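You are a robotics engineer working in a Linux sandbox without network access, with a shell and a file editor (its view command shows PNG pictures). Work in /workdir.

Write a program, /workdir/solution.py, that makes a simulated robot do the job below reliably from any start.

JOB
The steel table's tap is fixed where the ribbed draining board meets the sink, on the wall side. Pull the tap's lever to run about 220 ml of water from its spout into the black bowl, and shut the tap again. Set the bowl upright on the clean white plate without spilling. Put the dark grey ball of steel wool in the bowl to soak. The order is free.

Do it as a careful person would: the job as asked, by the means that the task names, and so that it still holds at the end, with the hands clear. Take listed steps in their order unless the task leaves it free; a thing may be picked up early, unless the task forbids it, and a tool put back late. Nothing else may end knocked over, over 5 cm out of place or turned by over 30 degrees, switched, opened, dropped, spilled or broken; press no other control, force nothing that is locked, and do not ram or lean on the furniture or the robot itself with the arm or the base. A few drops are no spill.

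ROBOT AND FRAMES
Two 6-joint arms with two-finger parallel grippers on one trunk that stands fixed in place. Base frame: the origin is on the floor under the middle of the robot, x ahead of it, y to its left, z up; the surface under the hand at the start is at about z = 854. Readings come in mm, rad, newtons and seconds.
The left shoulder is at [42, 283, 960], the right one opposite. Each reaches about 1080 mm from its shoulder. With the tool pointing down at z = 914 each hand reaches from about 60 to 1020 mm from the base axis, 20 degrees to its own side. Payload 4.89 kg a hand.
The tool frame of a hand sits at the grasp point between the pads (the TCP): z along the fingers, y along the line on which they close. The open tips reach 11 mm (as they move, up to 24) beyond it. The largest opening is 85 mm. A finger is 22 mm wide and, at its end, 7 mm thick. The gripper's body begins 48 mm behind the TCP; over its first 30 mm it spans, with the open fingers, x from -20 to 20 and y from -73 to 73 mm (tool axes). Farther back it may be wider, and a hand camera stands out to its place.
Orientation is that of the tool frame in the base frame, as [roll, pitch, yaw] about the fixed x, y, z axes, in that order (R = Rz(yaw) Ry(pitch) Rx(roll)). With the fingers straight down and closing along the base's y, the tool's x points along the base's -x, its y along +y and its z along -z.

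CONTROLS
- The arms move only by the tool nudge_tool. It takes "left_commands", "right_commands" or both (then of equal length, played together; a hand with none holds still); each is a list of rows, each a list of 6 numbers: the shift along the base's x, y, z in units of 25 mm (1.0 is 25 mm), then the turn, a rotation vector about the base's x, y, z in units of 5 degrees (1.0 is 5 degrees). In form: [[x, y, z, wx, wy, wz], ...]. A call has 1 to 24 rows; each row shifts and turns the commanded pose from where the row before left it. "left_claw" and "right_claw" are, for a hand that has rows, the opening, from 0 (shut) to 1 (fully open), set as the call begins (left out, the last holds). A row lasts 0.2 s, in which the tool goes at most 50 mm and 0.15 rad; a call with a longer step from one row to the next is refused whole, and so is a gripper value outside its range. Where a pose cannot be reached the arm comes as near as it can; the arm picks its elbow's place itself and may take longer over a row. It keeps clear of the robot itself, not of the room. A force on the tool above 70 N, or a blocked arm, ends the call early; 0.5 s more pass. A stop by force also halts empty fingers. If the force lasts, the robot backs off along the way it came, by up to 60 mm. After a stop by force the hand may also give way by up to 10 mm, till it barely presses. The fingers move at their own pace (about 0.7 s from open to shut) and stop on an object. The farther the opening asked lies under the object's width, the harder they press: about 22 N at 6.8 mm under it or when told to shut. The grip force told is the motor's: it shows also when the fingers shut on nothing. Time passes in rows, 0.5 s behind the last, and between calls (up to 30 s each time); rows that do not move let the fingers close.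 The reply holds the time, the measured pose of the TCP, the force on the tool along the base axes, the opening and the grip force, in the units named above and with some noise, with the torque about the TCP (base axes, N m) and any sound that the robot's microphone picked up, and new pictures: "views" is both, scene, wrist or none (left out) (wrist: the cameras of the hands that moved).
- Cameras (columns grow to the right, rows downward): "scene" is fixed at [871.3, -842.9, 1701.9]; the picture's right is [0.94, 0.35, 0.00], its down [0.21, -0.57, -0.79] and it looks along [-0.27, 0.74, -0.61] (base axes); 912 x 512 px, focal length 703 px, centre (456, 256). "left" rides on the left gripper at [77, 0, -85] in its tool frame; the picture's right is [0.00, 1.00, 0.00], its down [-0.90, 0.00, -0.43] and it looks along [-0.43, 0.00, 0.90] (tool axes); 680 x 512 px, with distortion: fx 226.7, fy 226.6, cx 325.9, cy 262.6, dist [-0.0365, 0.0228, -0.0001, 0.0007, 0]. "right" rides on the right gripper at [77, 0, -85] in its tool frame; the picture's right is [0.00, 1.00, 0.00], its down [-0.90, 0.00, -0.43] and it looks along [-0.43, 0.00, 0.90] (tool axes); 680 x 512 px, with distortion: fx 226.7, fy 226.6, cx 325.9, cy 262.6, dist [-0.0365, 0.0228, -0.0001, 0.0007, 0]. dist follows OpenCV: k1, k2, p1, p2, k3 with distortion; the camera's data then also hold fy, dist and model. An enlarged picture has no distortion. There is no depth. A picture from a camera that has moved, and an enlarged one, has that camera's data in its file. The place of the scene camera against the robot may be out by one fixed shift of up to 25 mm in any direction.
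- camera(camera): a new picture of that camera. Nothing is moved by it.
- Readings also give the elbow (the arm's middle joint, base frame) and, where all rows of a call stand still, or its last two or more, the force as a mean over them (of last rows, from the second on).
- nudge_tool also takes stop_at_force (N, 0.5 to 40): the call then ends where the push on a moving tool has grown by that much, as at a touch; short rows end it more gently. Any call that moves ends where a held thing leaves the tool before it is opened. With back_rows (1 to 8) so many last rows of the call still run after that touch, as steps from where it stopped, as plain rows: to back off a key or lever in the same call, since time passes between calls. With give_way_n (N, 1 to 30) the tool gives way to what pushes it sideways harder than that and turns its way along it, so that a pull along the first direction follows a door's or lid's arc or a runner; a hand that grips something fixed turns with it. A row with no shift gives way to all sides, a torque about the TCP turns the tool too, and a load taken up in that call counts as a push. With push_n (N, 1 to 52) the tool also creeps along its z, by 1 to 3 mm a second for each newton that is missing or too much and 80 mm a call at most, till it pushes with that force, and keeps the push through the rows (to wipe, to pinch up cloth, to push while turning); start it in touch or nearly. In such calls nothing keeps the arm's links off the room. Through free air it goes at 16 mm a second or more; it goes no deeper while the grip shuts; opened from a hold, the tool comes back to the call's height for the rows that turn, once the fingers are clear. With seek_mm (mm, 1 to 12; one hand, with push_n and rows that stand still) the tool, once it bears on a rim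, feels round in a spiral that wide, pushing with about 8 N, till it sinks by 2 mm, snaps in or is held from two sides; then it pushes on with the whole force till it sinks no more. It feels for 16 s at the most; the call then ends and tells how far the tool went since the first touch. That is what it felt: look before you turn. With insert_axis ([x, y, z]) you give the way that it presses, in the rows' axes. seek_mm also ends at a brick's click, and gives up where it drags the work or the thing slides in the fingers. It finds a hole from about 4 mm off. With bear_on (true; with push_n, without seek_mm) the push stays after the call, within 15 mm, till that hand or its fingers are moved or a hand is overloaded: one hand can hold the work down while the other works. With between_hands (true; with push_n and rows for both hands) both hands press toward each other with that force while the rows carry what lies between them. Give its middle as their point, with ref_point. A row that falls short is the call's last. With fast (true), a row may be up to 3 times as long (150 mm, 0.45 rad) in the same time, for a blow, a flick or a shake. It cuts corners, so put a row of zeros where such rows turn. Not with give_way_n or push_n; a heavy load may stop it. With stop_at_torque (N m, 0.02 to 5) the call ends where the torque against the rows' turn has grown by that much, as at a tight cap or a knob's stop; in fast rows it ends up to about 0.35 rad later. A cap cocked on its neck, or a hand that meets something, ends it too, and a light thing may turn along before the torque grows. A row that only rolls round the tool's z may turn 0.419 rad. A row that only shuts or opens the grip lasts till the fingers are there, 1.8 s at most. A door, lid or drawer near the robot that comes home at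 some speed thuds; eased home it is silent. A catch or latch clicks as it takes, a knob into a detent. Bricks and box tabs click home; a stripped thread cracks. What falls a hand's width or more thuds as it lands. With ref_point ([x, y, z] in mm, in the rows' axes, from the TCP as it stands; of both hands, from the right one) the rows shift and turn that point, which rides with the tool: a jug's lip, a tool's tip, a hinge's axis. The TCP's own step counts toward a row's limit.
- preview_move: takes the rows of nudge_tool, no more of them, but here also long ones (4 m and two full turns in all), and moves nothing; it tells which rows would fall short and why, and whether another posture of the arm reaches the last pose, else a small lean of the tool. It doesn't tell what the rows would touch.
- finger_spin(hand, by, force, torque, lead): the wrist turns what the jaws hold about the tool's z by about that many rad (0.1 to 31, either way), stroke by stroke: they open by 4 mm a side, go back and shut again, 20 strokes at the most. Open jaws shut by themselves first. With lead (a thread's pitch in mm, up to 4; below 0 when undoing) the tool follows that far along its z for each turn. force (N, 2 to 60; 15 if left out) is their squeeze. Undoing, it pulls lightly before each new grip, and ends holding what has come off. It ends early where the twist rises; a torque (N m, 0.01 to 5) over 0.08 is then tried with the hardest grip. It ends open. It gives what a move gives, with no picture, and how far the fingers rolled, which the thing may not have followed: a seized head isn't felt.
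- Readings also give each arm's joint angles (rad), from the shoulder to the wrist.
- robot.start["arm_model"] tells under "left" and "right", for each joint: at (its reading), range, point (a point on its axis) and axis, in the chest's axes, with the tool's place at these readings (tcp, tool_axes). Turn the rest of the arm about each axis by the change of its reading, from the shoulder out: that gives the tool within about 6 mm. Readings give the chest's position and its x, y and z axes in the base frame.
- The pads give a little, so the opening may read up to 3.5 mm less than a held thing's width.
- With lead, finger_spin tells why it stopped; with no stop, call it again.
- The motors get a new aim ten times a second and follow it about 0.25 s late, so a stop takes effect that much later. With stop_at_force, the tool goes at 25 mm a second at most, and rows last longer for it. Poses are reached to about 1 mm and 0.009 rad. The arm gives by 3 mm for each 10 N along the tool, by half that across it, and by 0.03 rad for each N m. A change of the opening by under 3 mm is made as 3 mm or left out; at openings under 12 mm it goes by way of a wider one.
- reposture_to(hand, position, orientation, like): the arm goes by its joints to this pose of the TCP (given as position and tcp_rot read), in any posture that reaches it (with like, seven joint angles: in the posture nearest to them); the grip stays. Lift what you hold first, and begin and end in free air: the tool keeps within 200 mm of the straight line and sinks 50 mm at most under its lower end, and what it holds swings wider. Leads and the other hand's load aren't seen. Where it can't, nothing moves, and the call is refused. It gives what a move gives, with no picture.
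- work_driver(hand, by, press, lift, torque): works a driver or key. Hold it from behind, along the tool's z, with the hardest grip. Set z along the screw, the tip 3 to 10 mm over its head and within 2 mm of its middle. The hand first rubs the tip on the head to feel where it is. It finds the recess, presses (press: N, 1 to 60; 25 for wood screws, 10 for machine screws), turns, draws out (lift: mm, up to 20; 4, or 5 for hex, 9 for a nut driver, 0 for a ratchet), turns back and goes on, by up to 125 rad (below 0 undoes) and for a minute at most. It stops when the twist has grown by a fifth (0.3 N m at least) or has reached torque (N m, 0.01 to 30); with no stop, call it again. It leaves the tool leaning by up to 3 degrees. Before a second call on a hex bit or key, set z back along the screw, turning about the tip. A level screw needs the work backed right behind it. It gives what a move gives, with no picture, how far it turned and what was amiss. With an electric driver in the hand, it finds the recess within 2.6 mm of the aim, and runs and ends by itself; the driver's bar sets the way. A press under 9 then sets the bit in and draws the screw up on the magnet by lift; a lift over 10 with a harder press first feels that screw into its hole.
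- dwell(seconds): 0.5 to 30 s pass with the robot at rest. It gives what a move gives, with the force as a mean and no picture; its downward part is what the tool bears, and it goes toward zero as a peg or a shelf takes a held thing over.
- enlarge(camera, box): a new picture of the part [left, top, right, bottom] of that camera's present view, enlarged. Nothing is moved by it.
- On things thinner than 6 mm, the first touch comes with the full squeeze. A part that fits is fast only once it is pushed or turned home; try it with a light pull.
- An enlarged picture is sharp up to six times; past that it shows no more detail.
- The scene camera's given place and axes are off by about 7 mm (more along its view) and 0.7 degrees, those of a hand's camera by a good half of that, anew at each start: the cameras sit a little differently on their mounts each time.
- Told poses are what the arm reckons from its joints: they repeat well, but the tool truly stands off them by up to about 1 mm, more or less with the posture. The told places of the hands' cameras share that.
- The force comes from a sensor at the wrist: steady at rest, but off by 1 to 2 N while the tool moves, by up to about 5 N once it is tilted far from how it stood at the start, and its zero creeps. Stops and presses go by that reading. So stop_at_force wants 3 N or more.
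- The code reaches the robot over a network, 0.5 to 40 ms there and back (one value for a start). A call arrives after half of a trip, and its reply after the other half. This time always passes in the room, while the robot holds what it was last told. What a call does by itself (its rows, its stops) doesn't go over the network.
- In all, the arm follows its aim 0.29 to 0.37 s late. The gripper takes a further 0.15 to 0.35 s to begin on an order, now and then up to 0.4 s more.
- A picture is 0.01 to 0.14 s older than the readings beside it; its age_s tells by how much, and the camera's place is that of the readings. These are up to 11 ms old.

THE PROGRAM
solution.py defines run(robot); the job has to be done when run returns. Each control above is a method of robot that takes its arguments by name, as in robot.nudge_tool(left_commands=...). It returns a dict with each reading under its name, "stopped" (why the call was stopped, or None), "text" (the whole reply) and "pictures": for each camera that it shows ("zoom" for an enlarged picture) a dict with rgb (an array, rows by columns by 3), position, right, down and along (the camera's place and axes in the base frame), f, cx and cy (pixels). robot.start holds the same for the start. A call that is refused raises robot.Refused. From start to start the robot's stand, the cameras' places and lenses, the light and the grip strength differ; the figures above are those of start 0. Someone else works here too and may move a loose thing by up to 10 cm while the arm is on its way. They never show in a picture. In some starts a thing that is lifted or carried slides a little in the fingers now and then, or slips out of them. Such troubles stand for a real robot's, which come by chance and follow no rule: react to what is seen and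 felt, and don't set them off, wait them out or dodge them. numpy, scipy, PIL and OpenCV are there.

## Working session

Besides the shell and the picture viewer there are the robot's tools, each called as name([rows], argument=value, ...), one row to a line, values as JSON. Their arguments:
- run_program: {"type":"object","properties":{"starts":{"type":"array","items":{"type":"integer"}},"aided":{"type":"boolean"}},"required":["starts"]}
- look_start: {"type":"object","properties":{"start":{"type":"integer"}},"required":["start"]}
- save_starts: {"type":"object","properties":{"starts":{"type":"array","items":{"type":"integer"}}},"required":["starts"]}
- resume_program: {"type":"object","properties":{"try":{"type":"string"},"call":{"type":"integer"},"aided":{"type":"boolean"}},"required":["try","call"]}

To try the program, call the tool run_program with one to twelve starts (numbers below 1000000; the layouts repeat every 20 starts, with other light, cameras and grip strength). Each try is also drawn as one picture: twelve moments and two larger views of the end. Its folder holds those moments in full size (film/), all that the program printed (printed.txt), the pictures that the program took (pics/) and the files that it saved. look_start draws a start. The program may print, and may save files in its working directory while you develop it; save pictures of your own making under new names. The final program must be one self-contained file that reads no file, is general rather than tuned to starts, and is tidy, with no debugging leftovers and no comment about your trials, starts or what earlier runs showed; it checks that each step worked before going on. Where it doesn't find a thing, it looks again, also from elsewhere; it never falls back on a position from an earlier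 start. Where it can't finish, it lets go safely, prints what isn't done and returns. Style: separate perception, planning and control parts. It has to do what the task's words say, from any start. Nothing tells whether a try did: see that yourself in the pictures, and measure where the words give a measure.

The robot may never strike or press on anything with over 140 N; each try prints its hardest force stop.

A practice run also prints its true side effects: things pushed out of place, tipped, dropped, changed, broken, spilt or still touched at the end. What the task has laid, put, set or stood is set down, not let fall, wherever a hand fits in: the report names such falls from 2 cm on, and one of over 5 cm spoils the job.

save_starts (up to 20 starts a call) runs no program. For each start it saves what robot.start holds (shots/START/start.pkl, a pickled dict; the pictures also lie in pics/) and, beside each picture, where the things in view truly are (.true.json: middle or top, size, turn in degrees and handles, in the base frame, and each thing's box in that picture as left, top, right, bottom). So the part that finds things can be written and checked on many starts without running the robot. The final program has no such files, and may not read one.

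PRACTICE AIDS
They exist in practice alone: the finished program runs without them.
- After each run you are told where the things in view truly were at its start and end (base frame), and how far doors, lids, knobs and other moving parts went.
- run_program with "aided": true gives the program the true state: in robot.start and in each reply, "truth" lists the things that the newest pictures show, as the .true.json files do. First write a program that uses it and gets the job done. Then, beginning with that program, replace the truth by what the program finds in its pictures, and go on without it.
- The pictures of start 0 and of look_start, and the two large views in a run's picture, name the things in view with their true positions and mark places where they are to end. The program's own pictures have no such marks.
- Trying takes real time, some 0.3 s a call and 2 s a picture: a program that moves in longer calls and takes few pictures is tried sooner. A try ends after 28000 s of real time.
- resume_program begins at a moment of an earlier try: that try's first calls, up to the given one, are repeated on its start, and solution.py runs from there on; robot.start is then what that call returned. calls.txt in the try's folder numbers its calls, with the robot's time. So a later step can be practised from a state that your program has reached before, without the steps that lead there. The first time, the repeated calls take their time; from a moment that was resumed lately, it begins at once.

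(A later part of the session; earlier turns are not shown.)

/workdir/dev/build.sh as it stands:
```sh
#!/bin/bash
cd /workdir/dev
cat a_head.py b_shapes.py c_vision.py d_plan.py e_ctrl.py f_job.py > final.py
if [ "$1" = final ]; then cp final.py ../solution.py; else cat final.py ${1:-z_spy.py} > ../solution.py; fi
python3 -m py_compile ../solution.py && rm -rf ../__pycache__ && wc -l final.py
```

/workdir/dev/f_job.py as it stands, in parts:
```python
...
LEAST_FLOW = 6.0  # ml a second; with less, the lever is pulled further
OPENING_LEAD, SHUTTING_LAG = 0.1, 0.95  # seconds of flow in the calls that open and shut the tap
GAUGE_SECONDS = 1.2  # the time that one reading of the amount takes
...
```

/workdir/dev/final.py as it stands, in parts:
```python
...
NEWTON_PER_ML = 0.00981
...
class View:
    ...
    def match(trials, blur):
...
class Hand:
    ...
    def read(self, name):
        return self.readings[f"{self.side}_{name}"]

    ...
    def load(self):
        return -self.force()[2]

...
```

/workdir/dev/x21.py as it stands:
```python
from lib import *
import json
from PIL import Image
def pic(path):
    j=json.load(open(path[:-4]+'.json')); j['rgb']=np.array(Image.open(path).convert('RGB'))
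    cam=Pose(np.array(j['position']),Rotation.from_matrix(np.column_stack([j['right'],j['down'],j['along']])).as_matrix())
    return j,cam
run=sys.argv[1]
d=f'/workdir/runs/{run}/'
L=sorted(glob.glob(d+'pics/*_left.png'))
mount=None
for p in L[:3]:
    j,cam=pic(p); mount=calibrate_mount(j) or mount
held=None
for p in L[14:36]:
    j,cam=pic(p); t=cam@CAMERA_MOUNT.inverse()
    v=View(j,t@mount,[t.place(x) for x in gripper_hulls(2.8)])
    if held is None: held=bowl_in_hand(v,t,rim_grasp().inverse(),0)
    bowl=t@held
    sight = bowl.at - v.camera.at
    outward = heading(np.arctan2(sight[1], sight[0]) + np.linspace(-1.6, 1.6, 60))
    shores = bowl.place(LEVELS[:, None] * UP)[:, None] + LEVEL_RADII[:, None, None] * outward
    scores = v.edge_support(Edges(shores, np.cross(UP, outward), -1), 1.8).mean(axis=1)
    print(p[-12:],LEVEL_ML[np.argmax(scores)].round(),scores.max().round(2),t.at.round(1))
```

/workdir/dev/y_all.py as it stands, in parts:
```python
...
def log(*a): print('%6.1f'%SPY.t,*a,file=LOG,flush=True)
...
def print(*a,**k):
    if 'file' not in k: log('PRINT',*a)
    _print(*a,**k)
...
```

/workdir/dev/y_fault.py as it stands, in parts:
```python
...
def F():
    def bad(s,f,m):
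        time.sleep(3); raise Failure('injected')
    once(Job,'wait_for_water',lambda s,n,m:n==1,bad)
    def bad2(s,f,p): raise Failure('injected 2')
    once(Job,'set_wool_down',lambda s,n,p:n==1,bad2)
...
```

```bash
cd /workdir/dev; ./build.sh final; cd ..; awk 'length>100{print FILENAME": "FNR}' solution.py; python3 -m pyflakes solution.py 2>&1 | head; grep -n -E "open\(|pickle|truth|import " solution.py; sed -n '/^# Perception: the amount/,/^# Planning/p' solution.py; sed -n '/def run_water/,/def bowl_gains/p' solution.py
```

```text
1067 final.py
python3.13: No module named pyflakes
6:import itertools
7:import time
8:from collections import namedtuple
9:from contextlib import contextmanager
10:from functools import lru_cache, partial
11:from statistics import median_low
13:import cv2
14:import numpy as np
15:from scipy.spatial.transform import Rotation
# Perception: the amount of water
# ----------------------------------------------------------------------------------------------

Gauging = namedtuple("Gauging", "time weighed seen")  # the ml in the bowl by weight and by level


def water_seen(view, bowl):
    """The ml in the bowl, from the water's edge on the far wall; None if none shows."""
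    sight = bowl.at - view.camera.at
    outward = heading(np.arctan2(sight[1], sight[0]) + np.linspace(-1.6, 1.6, 60))
    shores = bowl.place(LEVELS[:, None] * UP)[:, None] + LEVEL_RADII[:, None, None] * outward
    scores = view.edge_support(Edges(shores, np.cross(UP, outward), -1), 1.8).mean(axis=1)
    return float(LEVEL_ML[np.argmax(scores)]) if scores.max() > 0.16 else None


def flow_shown(gaugings):
    """The ml a second at which the weight grows, leaving out any jump of the sensor's zero."""
    spans, gains = np.diff([(gauging.time, gauging.weighed) for gauging in gaugings], axis=0).T
    steady = abs(gains / spans - median_low(gains / spans)) < 6
    return float(gains[steady].sum() / spans[steady].sum())


def agreed_amount(timed, gauging):
    """The middle one of the amounts by running time, by weight and by level.

    Any one of them can mislead: the flow may change, the force sensor's zero shifts when an arm
    moves, and a glint can pass for the water's edge.
    """
    seen = timed if gauging.seen is None else gauging.seen
    return float(np.median([timed, gauging.weighed, seen]))


def amount_at(then, gaugings, flow):
    """The ml that the latest gaugings lead up to at this flow; the first is the run's beginning."""
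    def foretold(gauging):
        timed = gaugings[0].weighed + flow * (gauging.time - gaugings[0].time)
        return agreed_amount(timed, gauging) + flow * (then - gauging.time)

    return float(np.median([foretold(gauging) for gauging in gaugings[-5:]]))


# ----------------------------------------------------------------------------------------------
# Planning: poses and routes
    def run_water(self):
        """Open the tap until the missing water has run, shut it, and measure what is there."""
        tare = self.left.load() - NEWTON_PER_ML * self.water
        self.tap_used, self.tap_shut = True, False
        self.turn_lever(self.lever_angle)
        self.wait_for_water(tare)
        self.shut_tap()
        self.water = agreed_amount(self.water, self.gauge(tare))
        self.check_bowl_hold()
        if self.flow < LEAST_FLOW:
            self.lever_angle, self.flow = self.lever_angle + np.radians(3), None

    def gauge(self, tare):
        weighed = (self.left.load() - tare) / NEWTON_PER_ML
        return Gauging(self.readings["time"], weighed, water_seen(self.left.look(), self.held_bowl))

    def wait_for_water(self, tare):
        """Follow the filling until it is time to shut the tap or the flow proves too weak.

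        The amount kept meanwhile is the one to be expected once the tap is shut.
        """
        gaugings = [Gauging(self.readings["time"] - OPENING_LEAD, self.water, self.water)]
        while True:
            if self.flow is not None:
                self.water = amount_at(self.readings["time"] + SHUTTING_LAG, gaugings, self.flow)
                if self.flow < LEAST_FLOW or self.water >= WANTED_ML:
                    return
                wait = (WANTED_ML - self.water) / self.flow
                if wait < GAUGE_SECONDS:
                    time.sleep(wait)
                    self.water = WANTED_ML
                    return
            gaugings.append(self.gauge(tare))
            if len(gaugings) >= 5:
                self.flow = flow_shown(gaugings[1:])

    def bowl_gains(self):
```

run_program(starts=[67,68,69,70,71,72,73,74,75,76,77,78])

```text
start 67: the program ran to its end; ended at 209 s after 167 calls; force stops 0; side effects: none; picture: runs/030_start67/film.png
truly, at the start (base frame, mm): plastic bowl middle [660.0, -100.0, 887.0], turned -90.0 degrees; side plate middle [790.0, -240.0, 864.0], turned -90.0 degrees; steel scourer middle [570.0, -290.0, 871.0], turned -90.0 degrees; paint flake middle [579.0, -212.0, 856.0], turned -69.0 degrees; spray button middle [734.0, 137.0, 1018.0], slid to -0.0 (shut 0.0, open 3.0); paint flake middle [642.0, -216.0, 861.0], turned -16.0 degrees; spray spout middle [821.0, 69.0, 1171.0], turned to -0.0 degrees (shut 0.0, open 75.0); plastic scraper middle [664.0, -422.0, 864.0], turned -74.0 degrees; small ladle middle [713.0, -455.0, 883.0], turned -72.0 degrees
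truly, at the end (base frame, mm): plastic bowl middle [788.0, -241.0, 893.0], turned -88.0 degrees; side plate middle [790.0, -240.0, 864.0], turned -90.0 degrees; steel scourer middle [783.0, -243.0, 902.0], turned -91.0 degrees; small ladle middle [713.0, -455.0, 883.0], turned -72.0 degrees; plastic scraper middle [664.0, -422.0, 864.0], turned -74.0 degrees; spray button middle [734.0, 137.0, 1018.0], slid to -0.0 (shut 0.0, open 3.0); large ladle middle [774.0, -477.0, 891.0], turned -72.0 degrees; spray head middle [980.0, -435.0, 1013.0], turned -90.0 degrees; spray bottle middle [980.0, -424.0, 983.0], turned -90.0 degrees; spray spout middle [821.0, 69.0, 1171.0], turned to -0.0 degrees (shut 0.0, open 75.0); paint flake middle [642.0, -216.0, 861.0], turned -16.0 degrees; paint flake middle [579.0, -212.0, 856.0], turned -69.0 degrees; paint flake middle [581.0, -118.0, 853.0], turned -94.0 degrees; tap lever middle [855.0, -14.0, 949.0], turned to -0.0 degrees (shut 0.0, open 24.0)
truly, parts that move: spray button slides from 0 (shut) to 3 (open) mm: -0 at the start, -0 to -0 on the way, -0 at the end; spray spout turns from 0 (shut) to 75 (open) degrees: -0 at the start, -0 to -0 on the way, -0 at the end; tap lever turns from 0 (shut) to 24 (open) degrees: -0 at the start, -0 to 6.4 on the way, -0 at the end; spray trigger turns from 0 (shut) to 20 (open) degrees: -0 at the start, -0 to -0 on the way, -0 at the end
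The bowl holds about 220 ml.
Done.

start 68: the program ran to its end; ended at 244 s after 185 calls; force stops 0; side effects: none; picture: runs/030_start68/film.png
truly, at the start (base frame, mm): plastic bowl middle [560.0, 50.0, 887.0], turned -90.0 degrees; side plate middle [690.0, -90.0, 864.0], turned -90.0 degrees; steel scourer middle [470.0, -140.0, 871.0], turned -90.0 degrees; spray button middle [634.0, 287.0, 1018.0], slid to -0.0 (shut 0.0, open 3.0); spray spout middle [721.0, 219.0, 1171.0], turned to -0.0 degrees (shut 0.0, open 75.0); paint flake middle [479.0, -62.0, 856.0], turned -69.0 degrees; paint flake middle [542.0, -66.0, 861.0], turned -16.0 degrees; paint flake middle [481.0, 32.0, 853.0], turned -94.0 degrees; plastic scraper middle [564.0, -271.0, 864.0], turned -74.0 degrees; small ladle middle [613.0, -305.0, 883.0], turned -72.0 degrees; tap lever middle [755.0, 136.0, 949.0], turned to -0.0 degrees (shut 0.0, open 24.0)
truly, at the end (base frame, mm): plastic bowl middle [688.0, -91.0, 893.0], turned -87.0 degrees; side plate middle [690.0, -90.0, 864.0], turned -90.0 degrees; steel scourer middle [686.0, -89.0, 901.0], turned -88.0 degrees; small ladle middle [613.0, -305.0, 883.0], turned -72.0 degrees; plastic scraper middle [564.0, -271.0, 864.0], turned -74.0 degrees; spray button middle [634.0, 287.0, 1018.0], slid to -0.0 (shut 0.0, open 3.0); large ladle middle [674.0, -327.0, 891.0], turned -72.0 degrees; spray head middle [880.0, -285.0, 1013.0], turned -90.0 degrees; spray trigger middle [880.0, -305.0, 1121.0], turned to -0.0 degrees (shut 0.0, open 20.0); spray bottle middle [880.0, -274.0, 983.0], turned -90.0 degrees; spray spout middle [721.0, 219.0, 1171.0], turned to -0.0 degrees (shut 0.0, open 75.0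); paint flake middle [542.0, -66.0, 861.0], turned -16.0 degrees; paint flake middle [479.0, -62.0, 856.0], turned -69.0 degrees; paint flake middle [481.0, 32.0, 853.0], turned -94.0 degrees; tap lever middle [755.0, 136.0, 949.0], turned to -0.0 degrees (shut 0.0, open 24.0)
truly, parts that move: spray button slides from 0 (shut) to 3 (open) mm: -0 at the start, -0 to -0 on the way, -0 at the end; spray spout turns from 0 (shut) to 75 (open) degrees: -0 at the start, -0 to -0 on the way, -0 at the end; tap lever turns from 0 (shut) to 24 (open) degrees: -0 at the start, -0 to 6.8 on the way, -0 at the end; spray trigger turns from 0 (shut) to 20 (open) degrees: -0 at the start, -0 to -0 on the way, -0 at the end
Mishap: the steel wool is not in the fingers.
The bowl holds about 220 ml.
Done.

start 69: the program ran to its end; ended at 204 s after 165 calls; force stops 0; side effects: none; picture: runs/030_start69/film.png
truly, at the start (base frame, mm): plastic bowl middle [710.0, -100.0, 887.0], turned -90.0 degrees; side plate middle [840.0, -240.0, 864.0], turned -90.0 degrees; steel scourer middle [620.0, -290.0, 871.0], turned -90.0 degrees; spray button middle [784.0, 137.0, 1018.0], slid to -0.0 (shut 0.0, open 3.0); paint flake middle [629.0, -212.0, 856.0], turned -69.0 degrees; paint flake middle [692.0, -216.0, 861.0], turned -16.0 degrees; spray spout middle [871.0, 69.0, 1171.0], turned to -0.0 degrees (shut 0.0, open 75.0); plastic scraper middle [714.0, -422.0, 864.0], turned -74.0 degrees
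truly, at the end (base frame, mm): plastic bowl middle [841.0, -241.0, 893.0], turned -88.0 degrees; side plate middle [840.0, -240.0, 864.0], turned -90.0 degrees; steel scourer middle [837.0, -243.0, 901.0], turned -90.0 degrees; small ladle middle [763.0, -455.0, 883.0], turned -72.0 degrees; plastic scraper middle [714.0, -422.0, 864.0], turned -74.0 degrees; spray button middle [784.0, 137.0, 1018.0], slid to -0.0 (shut 0.0, open 3.0); large ladle middle [824.0, -477.0, 891.0], turned -72.0 degrees; spray head middle [1030.0, -435.0, 1013.0], turned -90.0 degrees; spray trigger middle [1030.0, -455.0, 1121.0], turned to -0.0 degrees (shut 0.0, open 20.0); spray bottle middle [1030.0, -424.0, 983.0], turned -90.0 degrees; spray spout middle [871.0, 69.0, 1171.0], turned to -0.0 degrees (shut 0.0, open 75.0); paint flake middle [692.0, -216.0, 861.0], turned -16.0 degrees; paint flake middle [629.0, -212.0, 856.0], turned -69.0 degrees; paint flake middle [631.0, -118.0, 853.0], turned -94.0 degrees; tap lever middle [905.0, -14.0, 949.0], turned to -0.0 degrees (shut 0.0, open 24.0)
truly, parts that move: spray button slides from 0 (shut) to 3 (open) mm: -0 at the start, -0 to -0 on the way, -0 at the end; spray spout turns from 0 (shut) to 75 (open) degrees: -0 at the start, -0 to -0 on the way, -0 at the end; tap lever turns from 0 (shut) to 24 (open) degrees: -0 at the start, -0 to 6.8 on the way, -0 at the end; spray trigger turns from 0 (shut) to 20 (open) degrees: -0 at the start, -0 to -0 on the way, -0 at the end
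The bowl holds about 222 ml.
Done.

start 70: the program ran to its end; ended at 207 s after 171 calls; force stops 0; side effects: none; picture: runs/030_start70/film.png
truly, at the start (base frame, mm): plastic bowl middle [560.0, -150.0, 887.0], turned -90.0 degrees; side plate middle [690.0, -290.0, 864.0], turned -90.0 degrees; steel scourer middle [470.0, -340.0, 871.0], turned -90.0 degrees; spray button middle [634.0, 87.0, 1018.0], slid to -0.0 (shut 0.0, open 3.0); spray spout middle [721.0, 19.0, 1171.0], turned to -0.0 degrees (shut 0.0, open 75.0); paint flake middle [479.0, -262.0, 856.0], turned -69.0 degrees; paint flake middle [542.0, -266.0, 861.0], turned -16.0 degrees; plastic scraper middle [564.0, -471.0, 864.0], turned -74.0 degrees; paint flake middle [375.0, 45.0, 851.0], turned -30.0 degrees; paint flake middle [481.0, -168.0, 853.0], turned -94.0 degrees; small ladle middle [613.0, -505.0, 883.0], turned -72.0 degrees; spray head middle [880.0, -485.0, 1013.0], turned -90.0 degrees; large ladle middle [674.0, -527.0, 891.0], turned -72.0 degrees; spray trigger middle [880.0, -505.0, 1121.0], turned to -0.0 degrees (shut 0.0, open 20.0)
truly, at the end (base frame, mm): plastic bowl middle [688.0, -291.0, 893.0], turned -89.0 degrees; side plate middle [690.0, -290.0, 864.0], turned -90.0 degrees; steel scourer middle [682.0, -292.0, 902.0], turned -91.0 degrees; small ladle middle [613.0, -505.0, 883.0], turned -72.0 degrees; plastic scraper middle [564.0, -471.0, 864.0], turned -74.0 degrees; spray button middle [634.0, 87.0, 1018.0], slid to -0.0 (shut 0.0, open 3.0); large ladle middle [674.0, -527.0, 891.0], turned -72.0 degrees; spray head middle [880.0, -485.0, 1013.0], turned -90.0 degrees; spray bottle middle [880.0, -474.0,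 983.0], turned -90.0 degrees; spray spout middle [721.0, 19.0, 1171.0], turned to -0.0 degrees (shut 0.0, open 75.0); paint flake middle [542.0, -266.0, 861.0], turned -16.0 degrees; paint flake middle [479.0, -262.0, 856.0], turned -69.0 degrees; paint flake middle [481.0, -168.0, 853.0], turned -94.0 degrees; tap lever middle [755.0, -64.0, 949.0], turned to 0.0 degrees (shut 0.0, open 24.0)
truly, parts that move: spray button slides from 0 (shut) to 3 (open) mm: -0 at the start, -0 to -0 on the way, -0 at the end; spray spout turns from 0 (shut) to 75 (open) degrees: -0 at the start, -0 to -0 on the way, -0 at the end; spray trigger turns from 0 (shut) to 20 (open) degrees: -0 at the start, -0 to -0 on the way, -0 at the end; tap lever turns from 0 (shut) to 24 (open) degrees: -0 at the start, -0 to 6.7 on the way, 0 at the end
The bowl holds about 228 ml.
Done.

start 71: the program ran to its end; ended at 202 s after 165 calls; force stops 0; side effects: none; picture: runs/030_start71/film.png
truly, at the start (base frame, mm): plastic bowl middle [610.0, -150.0, 887.0], turned -90.0 degrees; side plate middle [740.0, -290.0, 864.0], turned -90.0 degrees; steel scourer middle [520.0, -340.0, 871.0], turned -90.0 degrees; spray button middle [684.0, 87.0, 1018.0], slid to -0.0 (shut 0.0, open 3.0); paint flake middle [425.0, 45.0, 851.0], turned -30.0 degrees; spray spout middle [771.0, 19.0, 1171.0], turned to -0.0 degrees (shut 0.0, open 75.0); plastic scraper middle [614.0, -472.0, 864.0], turned -74.0 degrees; paint flake middle [529.0, -262.0, 856.0], turned -69.0 degrees; paint flake middle [592.0, -266.0, 861.0], turned -16.0 degrees; paint flake middle [531.0, -168.0, 853.0], turned -94.0 degrees; small ladle middle [663.0, -505.0, 883.0], turned -72.0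 degrees; tap lever middle [805.0, -64.0, 949.0], turned to -0.0 degrees (shut 0.0, open 24.0); large ladle middle [724.0, -527.0, 891.0], turned -72.0 degrees
truly, at the end (base frame, mm): plastic bowl middle [738.0, -291.0, 893.0], turned -88.0 degrees; side plate middle [740.0, -290.0, 864.0], turned -90.0 degrees; steel scourer middle [735.0, -292.0, 901.0], turned -91.0 degrees; small ladle middle [663.0, -505.0, 883.0], turned -72.0 degrees; plastic scraper middle [614.0, -472.0, 864.0], turned -74.0 degrees; spray button middle [684.0, 87.0, 1018.0], slid to -0.0 (shut 0.0, open 3.0); large ladle middle [724.0, -527.0, 891.0], turned -72.0 degrees; spray head middle [930.0, -485.0, 1013.0], turned -90.0 degrees; spray trigger middle [930.0, -505.0, 1121.0], turned to -0.0 degrees (shut 0.0, open 20.0); spray spout middle [771.0, 19.0, 1171.0], turned to -0.0 degrees (shut 0.0, open 75.0); spray bottle middle [930.0, -474.0, 983.0], turned -90.0 degrees; paint flake middle [592.0, -266.0, 861.0], turned -16.0 degrees; paint flake middle [529.0, -262.0, 856.0], turned -69.0 degrees; paint flake middle [531.0, -168.0, 853.0], turned -94.0 degrees; tap lever middle [805.0, -64.0, 949.0], turned to -0.0 degrees (shut 0.0, open 24.0)
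truly, parts that move: spray button slides from 0 (shut) to 3 (open) mm: -0 at the start, -0 to -0 on the way, -0 at the end; spray spout turns from 0 (shut) to 75 (open) degrees: -0 at the start, -0 to -0 on the way, -0 at the end; tap lever turns from 0 (shut) to 24 (open) degrees: -0 at the start, -0 to 6.7 on the way, -0 at the end; spray trigger turns from 0 (shut) to 20 (open) degrees: -0 at the start, -0 to -0 on the way, -0 at the end
The bowl holds about 218 ml.
Done.

start 72: the program ran to its end; ended at 207 s after 165 calls; force stops 0; side effects: none; picture: runs/030_start72/film.png
truly, at the start (base frame, mm): plastic bowl middle [610.0, -100.0, 887.0], turned -90.0 degrees; side plate middle [740.0, -240.0, 864.0], turned -90.0 degrees; steel scourer middle [520.0, -290.0, 871.0], turned -90.0 degrees; spray button middle [684.0, 137.0, 1018.0], slid to -0.0 (shut 0.0, open 3.0); spray spout middle [771.0, 69.0, 1171.0], turned to -0.0 degrees (shut 0.0, open 75.0); paint flake middle [529.0, -212.0, 856.0], turned -69.0 degrees; paint flake middle [592.0, -216.0, 861.0], turned -16.0 degrees; paint flake middle [531.0, -118.0, 853.0], turned -94.0 degrees; plastic scraper middle [614.0, -422.0, 864.0], turned -74.0 degrees; tap lever middle [805.0, -14.0, 949.0], turned to -0.0 degrees (shut 0.0, open 24.0); small ladle middle [663.0, -455.0, 883.0], turned -72.0 degrees
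truly, at the end (base frame, mm): plastic bowl middle [737.0, -242.0, 893.0], turned -87.0 degrees; side plate middle [740.0, -240.0, 864.0], turned -90.0 degrees; steel scourer middle [734.0, -243.0, 900.0], turned -91.0 degrees; small ladle middle [663.0, -455.0, 883.0], turned -72.0 degrees; plastic scraper middle [614.0, -422.0, 864.0], turned -74.0 degrees; spray button middle [684.0, 137.0, 1018.0], slid to -0.0 (shut 0.0, open 3.0); large ladle middle [724.0, -477.0, 891.0], turned -72.0 degrees; spray head middle [930.0, -435.0, 1013.0], turned -90.0 degrees; spray trigger middle [930.0, -455.0, 1121.0], turned to -0.0 degrees (shut 0.0, open 20.0); spray bottle middle [930.0, -424.0, 983.0], turned -90.0 degrees; spray spout middle [771.0, 69.0, 1171.0], turned to -0.0 degrees (shut 0.0, open 75.0); paint flake middle [592.0, -216.0, 861.0], turned -16.0 degrees; paint flake middle [529.0, -212.0, 856.0], turned -69.0 degrees; paint flake middle [531.0, -118.0, 853.0], turned -94.0 degrees; tap lever middle [805.0, -14.0, 949.0], turned to -0.0 degrees (shut 0.0, open 24.0)
truly, parts that move: spray button slides from 0 (shut) to 3 (open) mm: -0 at the start, -0 to -0 on the way, -0 at the end; spray spout turns from 0 (shut) to 75 (open) degrees: -0 at the start, -0 to -0 on the way, -0 at the end; tap lever turns from 0 (shut) to 24 (open) degrees: -0 at the start, -0 to 6.6 on the way, -0 at the end; spray trigger turns from 0 (shut) to 20 (open) degrees: -0 at the start, -0 to -0 on the way, -0 at the end
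The bowl holds about 223 ml.
Done.

start 73: the program ran to its end; ended at 215 s after 167 calls; force stops 0; side effects: none; picture: runs/030_start73/film.png
truly, at the start (base frame, mm): plastic bowl middle [660.0, -50.0, 887.0], turned -90.0 degrees; side plate middle [790.0, -190.0, 864.0], turned -90.0 degrees; steel scourer middle [570.0, -240.0, 871.0], turned -90.0 degrees; spray button middle [734.0, 187.0, 1018.0], slid to -0.0 (shut 0.0, open 3.0); spray spout middle [821.0, 119.0, 1171.0], turned to -0.0 degrees (shut 0.0, open 75.0); paint flake middle [475.0, 145.0, 851.0], turned -30.0 degrees; paint flake middle [579.0, -162.0, 856.0], turned -69.0 degrees; plastic scraper middle [664.0, -372.0, 864.0], turned -74.0 degrees; paint flake middle [642.0, -166.0, 861.0], turned -16.0 degrees; paint flake middle [581.0, -68.0, 853.0], turned -94.0 degrees; tap lever middle [855.0, 36.0, 949.0], turned to -0.0 degrees (shut 0.0, open 24.0); small ladle middle [713.0, -405.0, 883.0], turned -72.0 degrees
truly, at the end (base frame, mm): plastic bowl middle [789.0, -192.0, 893.0], turned -88.0 degrees; side plate middle [790.0, -190.0, 864.0], turned -90.0 degrees; steel scourer middle [786.0, -193.0, 901.0], turned -91.0 degrees; small ladle middle [713.0, -405.0, 883.0], turned -72.0 degrees; plastic scraper middle [664.0, -372.0, 864.0], turned -74.0 degrees; spray button middle [734.0, 187.0, 1018.0], slid to -0.0 (shut 0.0, open 3.0); large ladle middle [774.0, -427.0, 891.0], turned -72.0 degrees; spray head middle [980.0, -385.0, 1013.0], turned -90.0 degrees; spray trigger middle [980.0, -405.0, 1121.0], turned to -0.0 degrees (shut 0.0, open 20.0); spray bottle middle [980.0, -374.0, 983.0], turned -90.0 degrees; spray spout middle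 [821.0, 119.0, 1171.0], turned to -0.0 degrees (shut 0.0, open 75.0); paint flake middle [642.0, -166.0, 861.0], turned -16.0 degrees; paint flake middle [579.0, -162.0, 856.0], turned -69.0 degrees; paint flake middle [581.0, -68.0, 853.0], turned -94.0 degrees; tap lever middle [855.0, 36.0, 949.0], turned to -0.0 degrees (shut 0.0, open 24.0)
truly, parts that move: spray button slides from 0 (shut) to 3 (open) mm: -0 at the start, -0 to -0 on the way, -0 at the end; spray spout turns from 0 (shut) to 75 (open) degrees: -0 at the start, -0 to -0 on the way, -0 at the end; tap lever turns from 0 (shut) to 24 (open) degrees: -0 at the start, -0 to 6.5 on the way, -0 at the end; spray trigger turns from 0 (shut) to 20 (open) degrees: -0 at the start, -0 to -0 on the way, -0 at the end
The bowl holds about 225 ml.
Done.

start 74: the program ran to its end; ended at 208 s after 165 calls; force stops 0; side effects: none; picture: runs/030_start74/film.png
truly, at the start (base frame, mm): plastic bowl middle [610.0, 0.0, 887.0], turned -90.0 degrees; side plate middle [740.0, -140.0, 864.0], turned -90.0 degrees; steel scourer middle [520.0, -190.0, 871.0], turned -90.0 degrees; spray button middle [684.0, 237.0, 1018.0], slid to -0.0 (shut 0.0, open 3.0); spray spout middle [771.0, 169.0, 1171.0], turned to -0.0 degrees (shut 0.0, open 75.0); paint flake middle [425.0, 195.0, 851.0], turned -30.0 degrees; paint flake middle [529.0, -112.0, 856.0], turned -69.0 degrees; tap lever middle [805.0, 86.0, 949.0], turned to -0.0 degrees (shut 0.0, open 24.0); paint flake middle [592.0, -116.0, 861.0], turned -16.0 degrees; plastic scraper middle [614.0, -322.0, 864.0], turned -74.0 degrees; paint flake middle [531.0, -18.0, 853.0], turned -94.0 degrees; small ladle middle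 [663.0, -355.0, 883.0], turned -72.0 degrees; spray head middle [930.0, -335.0, 1013.0], turned -90.0 degrees; spray trigger middle [930.0, -355.0, 1121.0], turned to -0.0 degrees (shut 0.0, open 20.0); large ladle middle [724.0, -377.0, 891.0], turned -72.0 degrees
truly, at the end (base frame, mm): plastic bowl middle [738.0, -141.0, 893.0], turned -87.0 degrees; side plate middle [740.0, -140.0, 864.0], turned -90.0 degrees; steel scourer middle [736.0, -142.0, 902.0], turned -91.0 degrees; small ladle middle [663.0, -355.0, 883.0], turned -72.0 degrees; plastic scraper middle [614.0, -322.0, 864.0], turned -74.0 degrees; spray button middle [684.0, 237.0, 1018.0], slid to -0.0 (shut 0.0, open 3.0); large ladle middle [724.0, -377.0, 891.0], turned -72.0 degrees; spray head middle [930.0, -335.0, 1013.0], turned -90.0 degrees; spray trigger middle [930.0, -355.0, 1121.0], turned to -0.0 degrees (shut 0.0, open 20.0); spray bottle middle [930.0, -324.0, 983.0], turned -90.0 degrees; spray spout middle [771.0, 169.0, 1171.0], turned to -0.0 degrees (shut 0.0, open 75.0); paint flake middle [592.0, -116.0, 861.0], turned -16.0 degrees; paint flake middle [529.0, -112.0, 856.0], turned -69.0 degrees; paint flake middle [531.0, -18.0, 853.0], turned -94.0 degrees; tap lever middle [805.0, 86.0, 949.0], turned to 0.0 degrees (shut 0.0, open 24.0)
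truly, parts that move: spray button slides from 0 (shut) to 3 (open) mm: -0 at the start, -0 to -0 on the way, -0 at the end; spray spout turns from 0 (shut) to 75 (open) degrees: -0 at the start, -0 to -0 on the way, -0 at the end; tap lever turns from 0 (shut) to 24 (open) degrees: -0 at the start, -0 to 6.5 on the way, 0 at the end; spray trigger turns from 0 (shut) to 20 (open) degrees: -0 at the start, -0 to -0 on the way, -0 at the end
The bowl holds about 243 ml.
Done.

start 75: the program ran to its end; ended at 208 s after 167 calls; force stops 0; side effects: none; picture: runs/030_start75/film.png
truly, at the start (base frame, mm): plastic bowl middle [660.0, -100.0, 887.0], turned -90.0 degrees; side plate middle [790.0, -240.0, 864.0], turned -90.0 degrees; steel scourer middle [570.0, -290.0, 871.0], turned -90.0 degrees; spray button middle [734.0, 137.0, 1018.0], slid to -0.0 (shut 0.0, open 3.0); spray spout middle [821.0, 69.0, 1171.0], turned to -0.0 degrees (shut 0.0, open 75.0); paint flake middle [579.0, -212.0, 856.0], turned -69.0 degrees; paint flake middle [642.0, -216.0, 861.0], turned -16.0 degrees; plastic scraper middle [664.0, -421.0, 864.0], turned -74.0 degrees
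truly, at the end (base frame, mm): plastic bowl middle [787.0, -241.0, 893.0], turned -88.0 degrees; side plate middle [790.0, -240.0, 864.0], turned -90.0 degrees; steel scourer middle [784.0, -241.0, 901.0], turned -91.0 degrees; small ladle middle [713.0, -455.0, 883.0], turned -72.0 degrees; plastic scraper middle [664.0, -421.0, 864.0], turned -74.0 degrees; spray button middle [734.0, 137.0, 1018.0], slid to -0.0 (shut 0.0, open 3.0); large ladle middle [774.0, -477.0, 891.0], turned -72.0 degrees; spray head middle [980.0, -435.0, 1013.0], turned -90.0 degrees; spray bottle middle [980.0, -424.0, 983.0], turned -90.0 degrees; spray spout middle [821.0, 69.0, 1171.0], turned to -0.0 degrees (shut 0.0, open 75.0); paint flake middle [642.0, -216.0, 861.0], turned -16.0 degrees; paint flake middle [579.0, -212.0, 856.0], turned -69.0 degrees; paint flake middle [581.0, -118.0, 853.0], turned -94.0 degrees; tap lever middle [855.0, -14.0, 949.0], turned to 0.0 degrees (shut 0.0, open 24.0)
truly, parts that move: spray button slides from 0 (shut) to 3 (open) mm: -0 at the start, -0 to -0 on the way, -0 at the end; spray spout turns from 0 (shut) to 75 (open) degrees: -0 at the start, -0 to -0 on the way, -0 at the end; tap lever turns from 0 (shut) to 24 (open) degrees: -0 at the start, -0 to 6.7 on the way, 0 at the end; spray trigger turns from 0 (shut) to 20 (open) degrees: -0 at the start, -0 to -0 on the way, -0 at the end
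The bowl holds about 220 ml.
Done.

start 76: the program ran to its end; ended at 241 s after 185 calls; force stops 0; side effects: none; picture: runs/030_start76/film.png
truly, at the start (base frame, mm): plastic bowl middle [610.0, -100.0, 887.0], turned -90.0 degrees; side plate middle [740.0, -240.0, 864.0], turned -90.0 degrees; steel scourer middle [520.0, -290.0, 871.0], turned -90.0 degrees; spray button middle [684.0, 137.0, 1018.0], slid to -0.0 (shut 0.0, open 3.0); plastic scraper middle [614.0, -421.0, 864.0], turned -74.0 degrees; spray spout middle [771.0, 69.0, 1171.0], turned to -0.0 degrees (shut 0.0, open 75.0); paint flake middle [425.0, 95.0, 851.0], turned -30.0 degrees; small ladle middle [663.0, -455.0, 883.0], turned -72.0 degrees; paint flake middle [592.0, -216.0, 861.0], turned -16.0 degrees; paint flake middle [529.0, -212.0, 856.0], turned -69.0 degrees; large ladle middle [724.0, -477.0, 891.0], turned -72.0 degrees; spray head middle [930.0, -435.0, 1013.0], turned -90.0 degrees; paint flake middle [531.0, -118.0, 853.0], turned -94.0 degrees; spray bottle middle [930.0, -424.0, 983.0], turned -90.0 degrees; tap lever middle [805.0, -14.0, 949.0], turned to -0.0 degrees (shut 0.0, open 24.0)
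truly, at the end (base frame, mm): plastic bowl middle [739.0, -242.0, 893.0], turned -87.0 degrees; side plate middle [740.0, -240.0, 864.0], turned -90.0 degrees; steel scourer middle [738.0, -239.0, 900.0], turned -93.0 degrees; small ladle middle [663.0, -455.0, 883.0], turned -72.0 degrees; plastic scraper middle [614.0, -421.0, 864.0], turned -74.0 degrees; spray button middle [684.0, 137.0, 1018.0], slid to -0.0 (shut 0.0, open 3.0); large ladle middle [724.0, -477.0, 891.0], turned -72.0 degrees; spray head middle [930.0, -435.0, 1013.0], turned -90.0 degrees; spray bottle middle [930.0, -424.0, 983.0], turned -90.0 degrees; spray spout middle [771.0, 69.0, 1171.0], turned to -0.0 degrees (shut 0.0, open 75.0); paint flake middle [592.0, -216.0, 861.0], turned -16.0 degrees; paint flake middle [529.0, -212.0, 856.0], turned -69.0 degrees; paint flake middle [531.0, -118.0, 853.0], turned -94.0 degrees; tap lever middle [805.0, -14.0, 949.0], turned to -0.0 degrees (shut 0.0, open 24.0)
truly, parts that move: spray button slides from 0 (shut) to 3 (open) mm: -0 at the start, -0 to -0 on the way, -0 at the end; spray spout turns from 0 (shut) to 75 (open) degrees: -0 at the start, -0 to -0 on the way, -0 at the end; tap lever turns from 0 (shut) to 24 (open) degrees: -0 at the start, -0 to 6.3 on the way, -0 at the end; spray trigger turns from 0 (shut) to 20 (open) degrees: -0 at the start, -0 to -0 on the way, -0 at the end
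Mishap: the steel wool is not in the fingers.
The bowl holds about 220 ml.
Done.

start 77: the program ran to its end; ended at 216 s after 170 calls; force stops 0; side effects: none; picture: runs/030_start77/film.png
truly, at the start (base frame, mm): plastic bowl middle [660.0, -50.0, 887.0], turned -90.0 degrees; side plate middle [790.0, -190.0, 864.0], turned -90.0 degrees; steel scourer middle [570.0, -240.0, 871.0], turned -90.0 degrees; spray button middle [734.0, 187.0, 1018.0], slid to -0.0 (shut 0.0, open 3.0); spray spout middle [821.0, 119.0, 1171.0], turned to -0.0 degrees (shut 0.0, open 75.0); paint flake middle [579.0, -162.0, 856.0], turned -69.0 degrees; paint flake middle [642.0, -166.0, 861.0], turned -16.0 degrees; plastic scraper middle [664.0, -372.0, 864.0], turned -74.0 degrees; paint flake middle [581.0, -68.0, 853.0], turned -94.0 degrees; tap lever middle [855.0, 36.0, 949.0], turned to -0.0 degrees (shut 0.0, open 24.0); small ladle middle [713.0, -405.0, 883.0], turned -72.0 degrees
truly, at the end (base frame, mm): plastic bowl middle [788.0, -191.0, 893.0], turned -87.0 degrees; side plate middle [790.0, -190.0, 864.0], turned -90.0 degrees; steel scourer middle [787.0, -191.0, 900.0], turned -88.0 degrees; small ladle middle [713.0, -405.0, 883.0], turned -72.0 degrees; plastic scraper middle [664.0, -372.0, 864.0], turned -74.0 degrees; spray button middle [734.0, 187.0, 1018.0], slid to -0.0 (shut 0.0, open 3.0); large ladle middle [774.0, -427.0, 891.0], turned -72.0 degrees; spray head middle [980.0, -385.0, 1013.0], turned -90.0 degrees; spray bottle middle [980.0, -374.0, 983.0], turned -90.0 degrees; spray spout middle [821.0, 119.0, 1171.0], turned to -0.0 degrees (shut 0.0, open 75.0); paint flake middle [642.0, -166.0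, 861.0], turned -16.0 degrees; paint flake middle [579.0, -162.0, 856.0], turned -69.0 degrees; paint flake middle [581.0, -68.0, 853.0], turned -94.0 degrees; tap lever middle [855.0, 36.0, 949.0], turned to -0.0 degrees (shut 0.0, open 24.0)
truly, parts that move: spray button slides from 0 (shut) to 3 (open) mm: -0 at the start, -0 to -0 on the way, -0 at the end; spray spout turns from 0 (shut) to 75 (open) degrees: -0 at the start, -0 to -0 on the way, -0 at the end; tap lever turns from 0 (shut) to 24 (open) degrees: -0 at the start, -0 to 6.5 on the way, -0 at the end
The bowl holds about 220 ml.
Done.

start 78: the program ran to its end; ended at 217 s after 171 calls; force stops 0; side effects: none; picture: runs/030_start78/film.png
truly, at the start (base frame, mm): plastic bowl middle [610.0, 0.0, 887.0], turned -90.0 degrees; side plate middle [740.0, -140.0, 864.0], turned -90.0 degrees; steel scourer middle [520.0, -190.0, 871.0], turned -90.0 degrees; spray button middle [684.0, 237.0, 1018.0], slid to -0.0 (shut 0.0, open 3.0); spray spout middle [771.0, 169.0, 1171.0], turned to -0.0 degrees (shut 0.0, open 75.0); paint flake middle [529.0, -112.0, 856.0], turned -69.0 degrees; paint flake middle [592.0, -116.0, 861.0], turned -16.0 degrees; paint flake middle [531.0, -18.0, 853.0], turned -94.0 degrees; plastic scraper middle [614.0, -321.0, 864.0], turned -74.0 degrees; tap lever middle [805.0, 86.0, 949.0], turned to -0.0 degrees (shut 0.0, open 24.0)
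truly, at the end (base frame, mm): plastic bowl middle [737.0, -141.0, 893.0], turned -88.0 degrees; side plate middle [740.0, -140.0, 864.0], turned -90.0 degrees; steel scourer middle [734.0, -143.0, 901.0], turned -91.0 degrees; small ladle middle [663.0, -355.0, 883.0], turned -72.0 degrees; plastic scraper middle [614.0, -321.0, 864.0], turned -74.0 degrees; spray button middle [684.0, 237.0, 1018.0], slid to -0.0 (shut 0.0, open 3.0); large ladle middle [724.0, -377.0, 891.0], turned -72.0 degrees; spray head middle [930.0, -335.0, 1013.0], turned -90.0 degrees; spray bottle middle [930.0, -324.0, 983.0], turned -90.0 degrees; spray spout middle [771.0, 169.0, 1171.0], turned to -0.0 degrees (shut 0.0, open 75.0); paint flake middle [592.0, -116.0, 861.0], turned -16.0 degrees; paint flake middle [529.0, -112.0, 856.0], turned -69.0 degrees; paint flake middle [531.0, -18.0, 853.0], turned -94.0 degrees; tap lever middle [805.0, 86.0, 949.0], turned to -0.0 degrees (shut 0.0, open 24.0)
truly, parts that move: spray button slides from 0 (shut) to 3 (open) mm: -0 at the start, -0 to -0 on the way, -0 at the end; spray spout turns from 0 (shut) to 75 (open) degrees: -0 at the start, -0 to -0 on the way, -0 at the end; tap lever turns from 0 (shut) to 24 (open) degrees: -0 at the start, -0 to 6.2 on the way, -0 at the end; spray trigger turns from 0 (shut) to 20 (open) degrees: -0 at the start, -0 to -0 on the way, -0 at the end
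The bowl holds about 220 ml.
Done.
```

```bash
cd /workdir/dev; python3 x3.py '030_*'; python3 x21.py 030_start74 | head -18; sed -n 48,84p ../runs/030_start74/calls.txt | tr '\n' ';'
```

```text
030_start67 level [223. 216. 226. 239. 229. 233. 239.] median 229.0 depth 21.0 dwells 34
030_start68 level [220. 223. 233. 226. 233. 226. 229.] median 226.0 depth 31.0 dwells 34
030_start69 level [223. 226. 229. 229. 243. 229. 229.] median 229.0 depth 36.0 dwells 34
030_start70 level [249. 249. 253. 246. 256. 253. 253.] median 253.0 depth 32.0 dwells 35
030_start71 level [226. 216. 246. 226. 229. 229. 223.] median 226.0 depth 29.0 dwells 34
030_start72 level [220. 223. 226. 226. 226. 223. 229.] median 226.0 depth 32.0 dwells 34
030_start73 level [223. 229. 229. 229. 226. 239. 233.] median 229.0 depth 33.0 dwells 35
030_start74 level [236. 233. 239. 229. 246. 239. 236.] median 236.0 depth 32.0 dwells 34
030_start75 level [233. 239. 229. 233. 233. 236. 229.] median 233.0 depth 31.0 dwells 35
030_start76 level [220. 216. 226. 226. 220. 220. 223.] median 220.0 depth 23.0 dwells 34
030_start77 level [223. 226. 223. 226. 239. 226. 223.] median 226.0 depth 26.0 dwells 34
030_start78 level [243. 243. 243. 249. 246. 236. 239.] median 243.0 depth 32.0 dwells 36
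231.30803733010134 8.45065760243687
051_left.png 239.0 0.13 [632.2 276.1 936.5]
064_left.png 28.0 0.55 [632.1 276.4 936. ]
067_left.png 39.0 0.52 [632.1 276.3 936. ]
069_left.png 58.0 0.43 [632.1 276.3 936. ]
071_left.png 76.0 0.3 [632.3 276.1 935.9]
073_left.png 91.0 0.31 [632.3 276.2 935.9]
075_left.png 102.0 0.3 [632.3 276.2 935.8]
078_left.png 126.0 0.32 [632.3 276.2 935.7]
080_left.png 137.0 0.29 [632.3 276.2 935.7]
082_left.png 159.0 0.32 [632.4 276.1 935.6]
084_left.png 173.0 0.33 [632.1 276.2 935.8]
086_left.png 185.0 0.38 [632.2 276.2 935.7]
089_left.png 213.0 0.44 [632.2 276.2 935.6]
098_left.png 239.0 0.5 [632.2 276.2 935.5]
099_left.png 239.0 0.5 [632.2 276.2 935.5]
112_left.png 243.0 0.5 [569.4 277.2 938. ]
114_left.png 236.0 0.49 [506.7 277.5 936.4]
116_left.png 239.0 0.49 [505.9 276.3 951.4]
48 71.9 s nudge_tool;49 72.9 s dwell;50 73.9 s dwell;51 75.0 s nudge_tool;52 76.0 s dwell;53 76.0 s camera;54 77.1 s dwell;55 77.1 s camera;56 78.1 s dwell;57 78.1 s camera;58 79.2 s dwell;59 79.2 s camera;60 80.2 s dwell;61 80.2 s camera;62 81.2 s dwell;63 81.2 s camera;64 82.3 s dwell;65 82.3 s camera;66 83.3 s dwell;67 83.3 s camera;68 84.3 s dwell;69 84.3 s camera;70 85.4 s dwell;71 85.4 s camera;72 86.4 s dwell;73 86.4 s camera;74 87.4 s dwell;75 87.5 s camera;76 89.3 s nudge_tool;77 90.3 s dwell;78 91.4 s dwell;79 92.4 s dwell;80 93.4 s dwell;81 94.4 s dwell;82 95.4 s dwell;83 95.4 s camera;84 95.4 s camera;
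```

View /workdir/dev/out/x3.png

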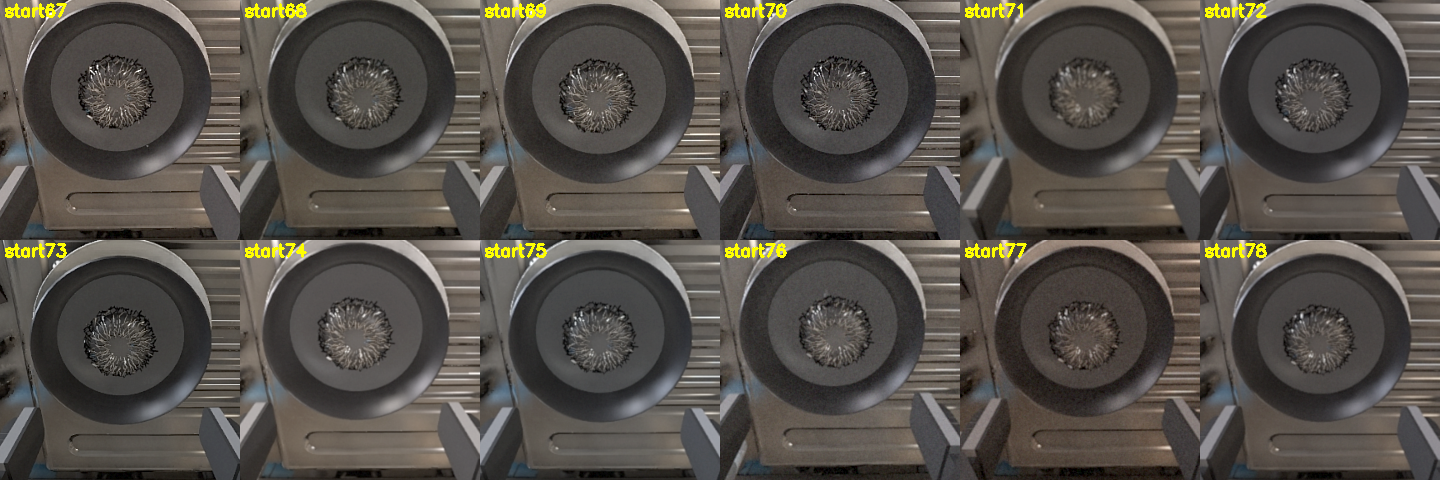

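```bash
cd /workdir/dev; cat > x23.py <<'E'
from lib import *
import re,glob
R=[]
for f in sorted(glob.glob('/workdir/runs/0[12]*/log.txt')):
    if int(f[14:17])<15: continue
    L=open(f).read().split('\n'); ev=[]
    for l in L:
        m=re.match(r'\s*([\d.]+) left force \[(.*?), (.*?), (.*?)\]',l)
        if m: ev.append(('F',float(m[1]),-float(m[4]),float(m[2]),float(m[3])))
        m=re.match(r'\s*([\d.]+) lever (\S+)',l)
        if m: ev.append(('L',float(m[1]),float(m[2])))
    li=[i for i,e in enumerate(ev) if e[0]=='L']
    if len(li)!=2: continue
    a,b=li; F=np.array([e[1:] for e in ev[a-1:b+6] if e[0]=='F'])
    clean=np.abs(np.diff(F[:,2:],axis=0)).max()<0.09   # no jump of the zero in x or y
    w=(F[-5:,1].mean()-F[0,1])/NEWTON_PER_ML
    P=sorted(glob.glob(f[:-7]+'v*.pkl'))
    if not P: continue
    t=pickle.load(open(P[-1],'rb'))['truth']
    if 'steel scourer' not in t: continue
    z=t['steel scourer']['centre'][2]
    print(f[14:-8].ljust(12),'weighed %.0f'%w,'clean' if clean else '-',z)
    if clean and z>890: R.append((z,w))
R=np.array(R); print(len(R),np.polyfit(R[:,0]-901,R[:,1],1),R.mean(0),R.std(0))
E
python3 x23.py
```

```text
015_start0   weighed 231 - 901.0
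015_start10  weighed 223 - 901.0
015_start7   weighed 208 clean 901.0
015_start8   weighed 221 clean 901.0
017_start25  weighed 233 clean 900.0
017_start29  weighed 223 - 902.0
019_start7   weighed 234 - 901.0
020_start32  weighed 214 clean 901.0
020_start33  weighed 220 - 901.0
020_start34  weighed 222 clean 901.0
020_start35  weighed 208 - 901.0
020_start36  weighed 224 clean 901.0
020_start37  weighed 226 clean 901.0
020_start38  weighed 225 clean 901.0
020_start39  weighed 217 clean 900.0
020_start40  weighed 220 clean 902.0
020_start41  weighed 227 - 901.0
020_start42  weighed 226 - 901.0
021_start0   weighed 228 clean 901.0
021_start1   weighed 235 clean 901.0
021_start2   weighed 230 clean 901.0
021_start3   weighed 238 clean 901.0
022_start0   weighed 229 clean 901.0
022_start1   weighed 237 clean 901.0
022_start10  weighed 225 clean 901.0
022_start2   weighed 225 clean 901.0
022_start3   weighed 232 clean 901.0
022_start9   weighed 217 clean 900.0
025_start61  weighed 220 - 901.0
029_start0   weighed 228 - 900.0
029_start1   weighed 228 - 901.0
029_start2   weighed 222 clean 902.0
029_start3   weighed 230 clean 901.0
029_start9   weighed 221 - 900.0
22 [  0.07 225.45] [900.95 225.45] [0.47 7.4 ]
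```

```bash
cd /workdir/dev; python3 - <<'E'
p='f_job.py'; s=open(p).read()
s=s.replace("OPENING_LEAD, SHUTTING_LAG = 0.1, 0.95  # seconds of flow in the calls that open and shut the tap",
"OPENING_LEAD = 0.1  # seconds of flow that the gauges show by the end of the call that opens the tap\nSHUTTING_LAG = 1.2  # seconds of flow that they have yet to show when the tap is told to shut")
open(p,'w').write(s)
E
./build.sh final; cd ..; awk 'length>100{print FILENAME": "FNR}' solution.py; grep -n -A1 "^OPENING_LEAD" solution.py
```

```text
1068 final.py
695:OPENING_LEAD = 0.1  # seconds of flow that the gauges show by the end of the call that opens the tap
696-SHUTTING_LAG = 1.2  # seconds of flow that they have yet to show when the tap is told to shut
```

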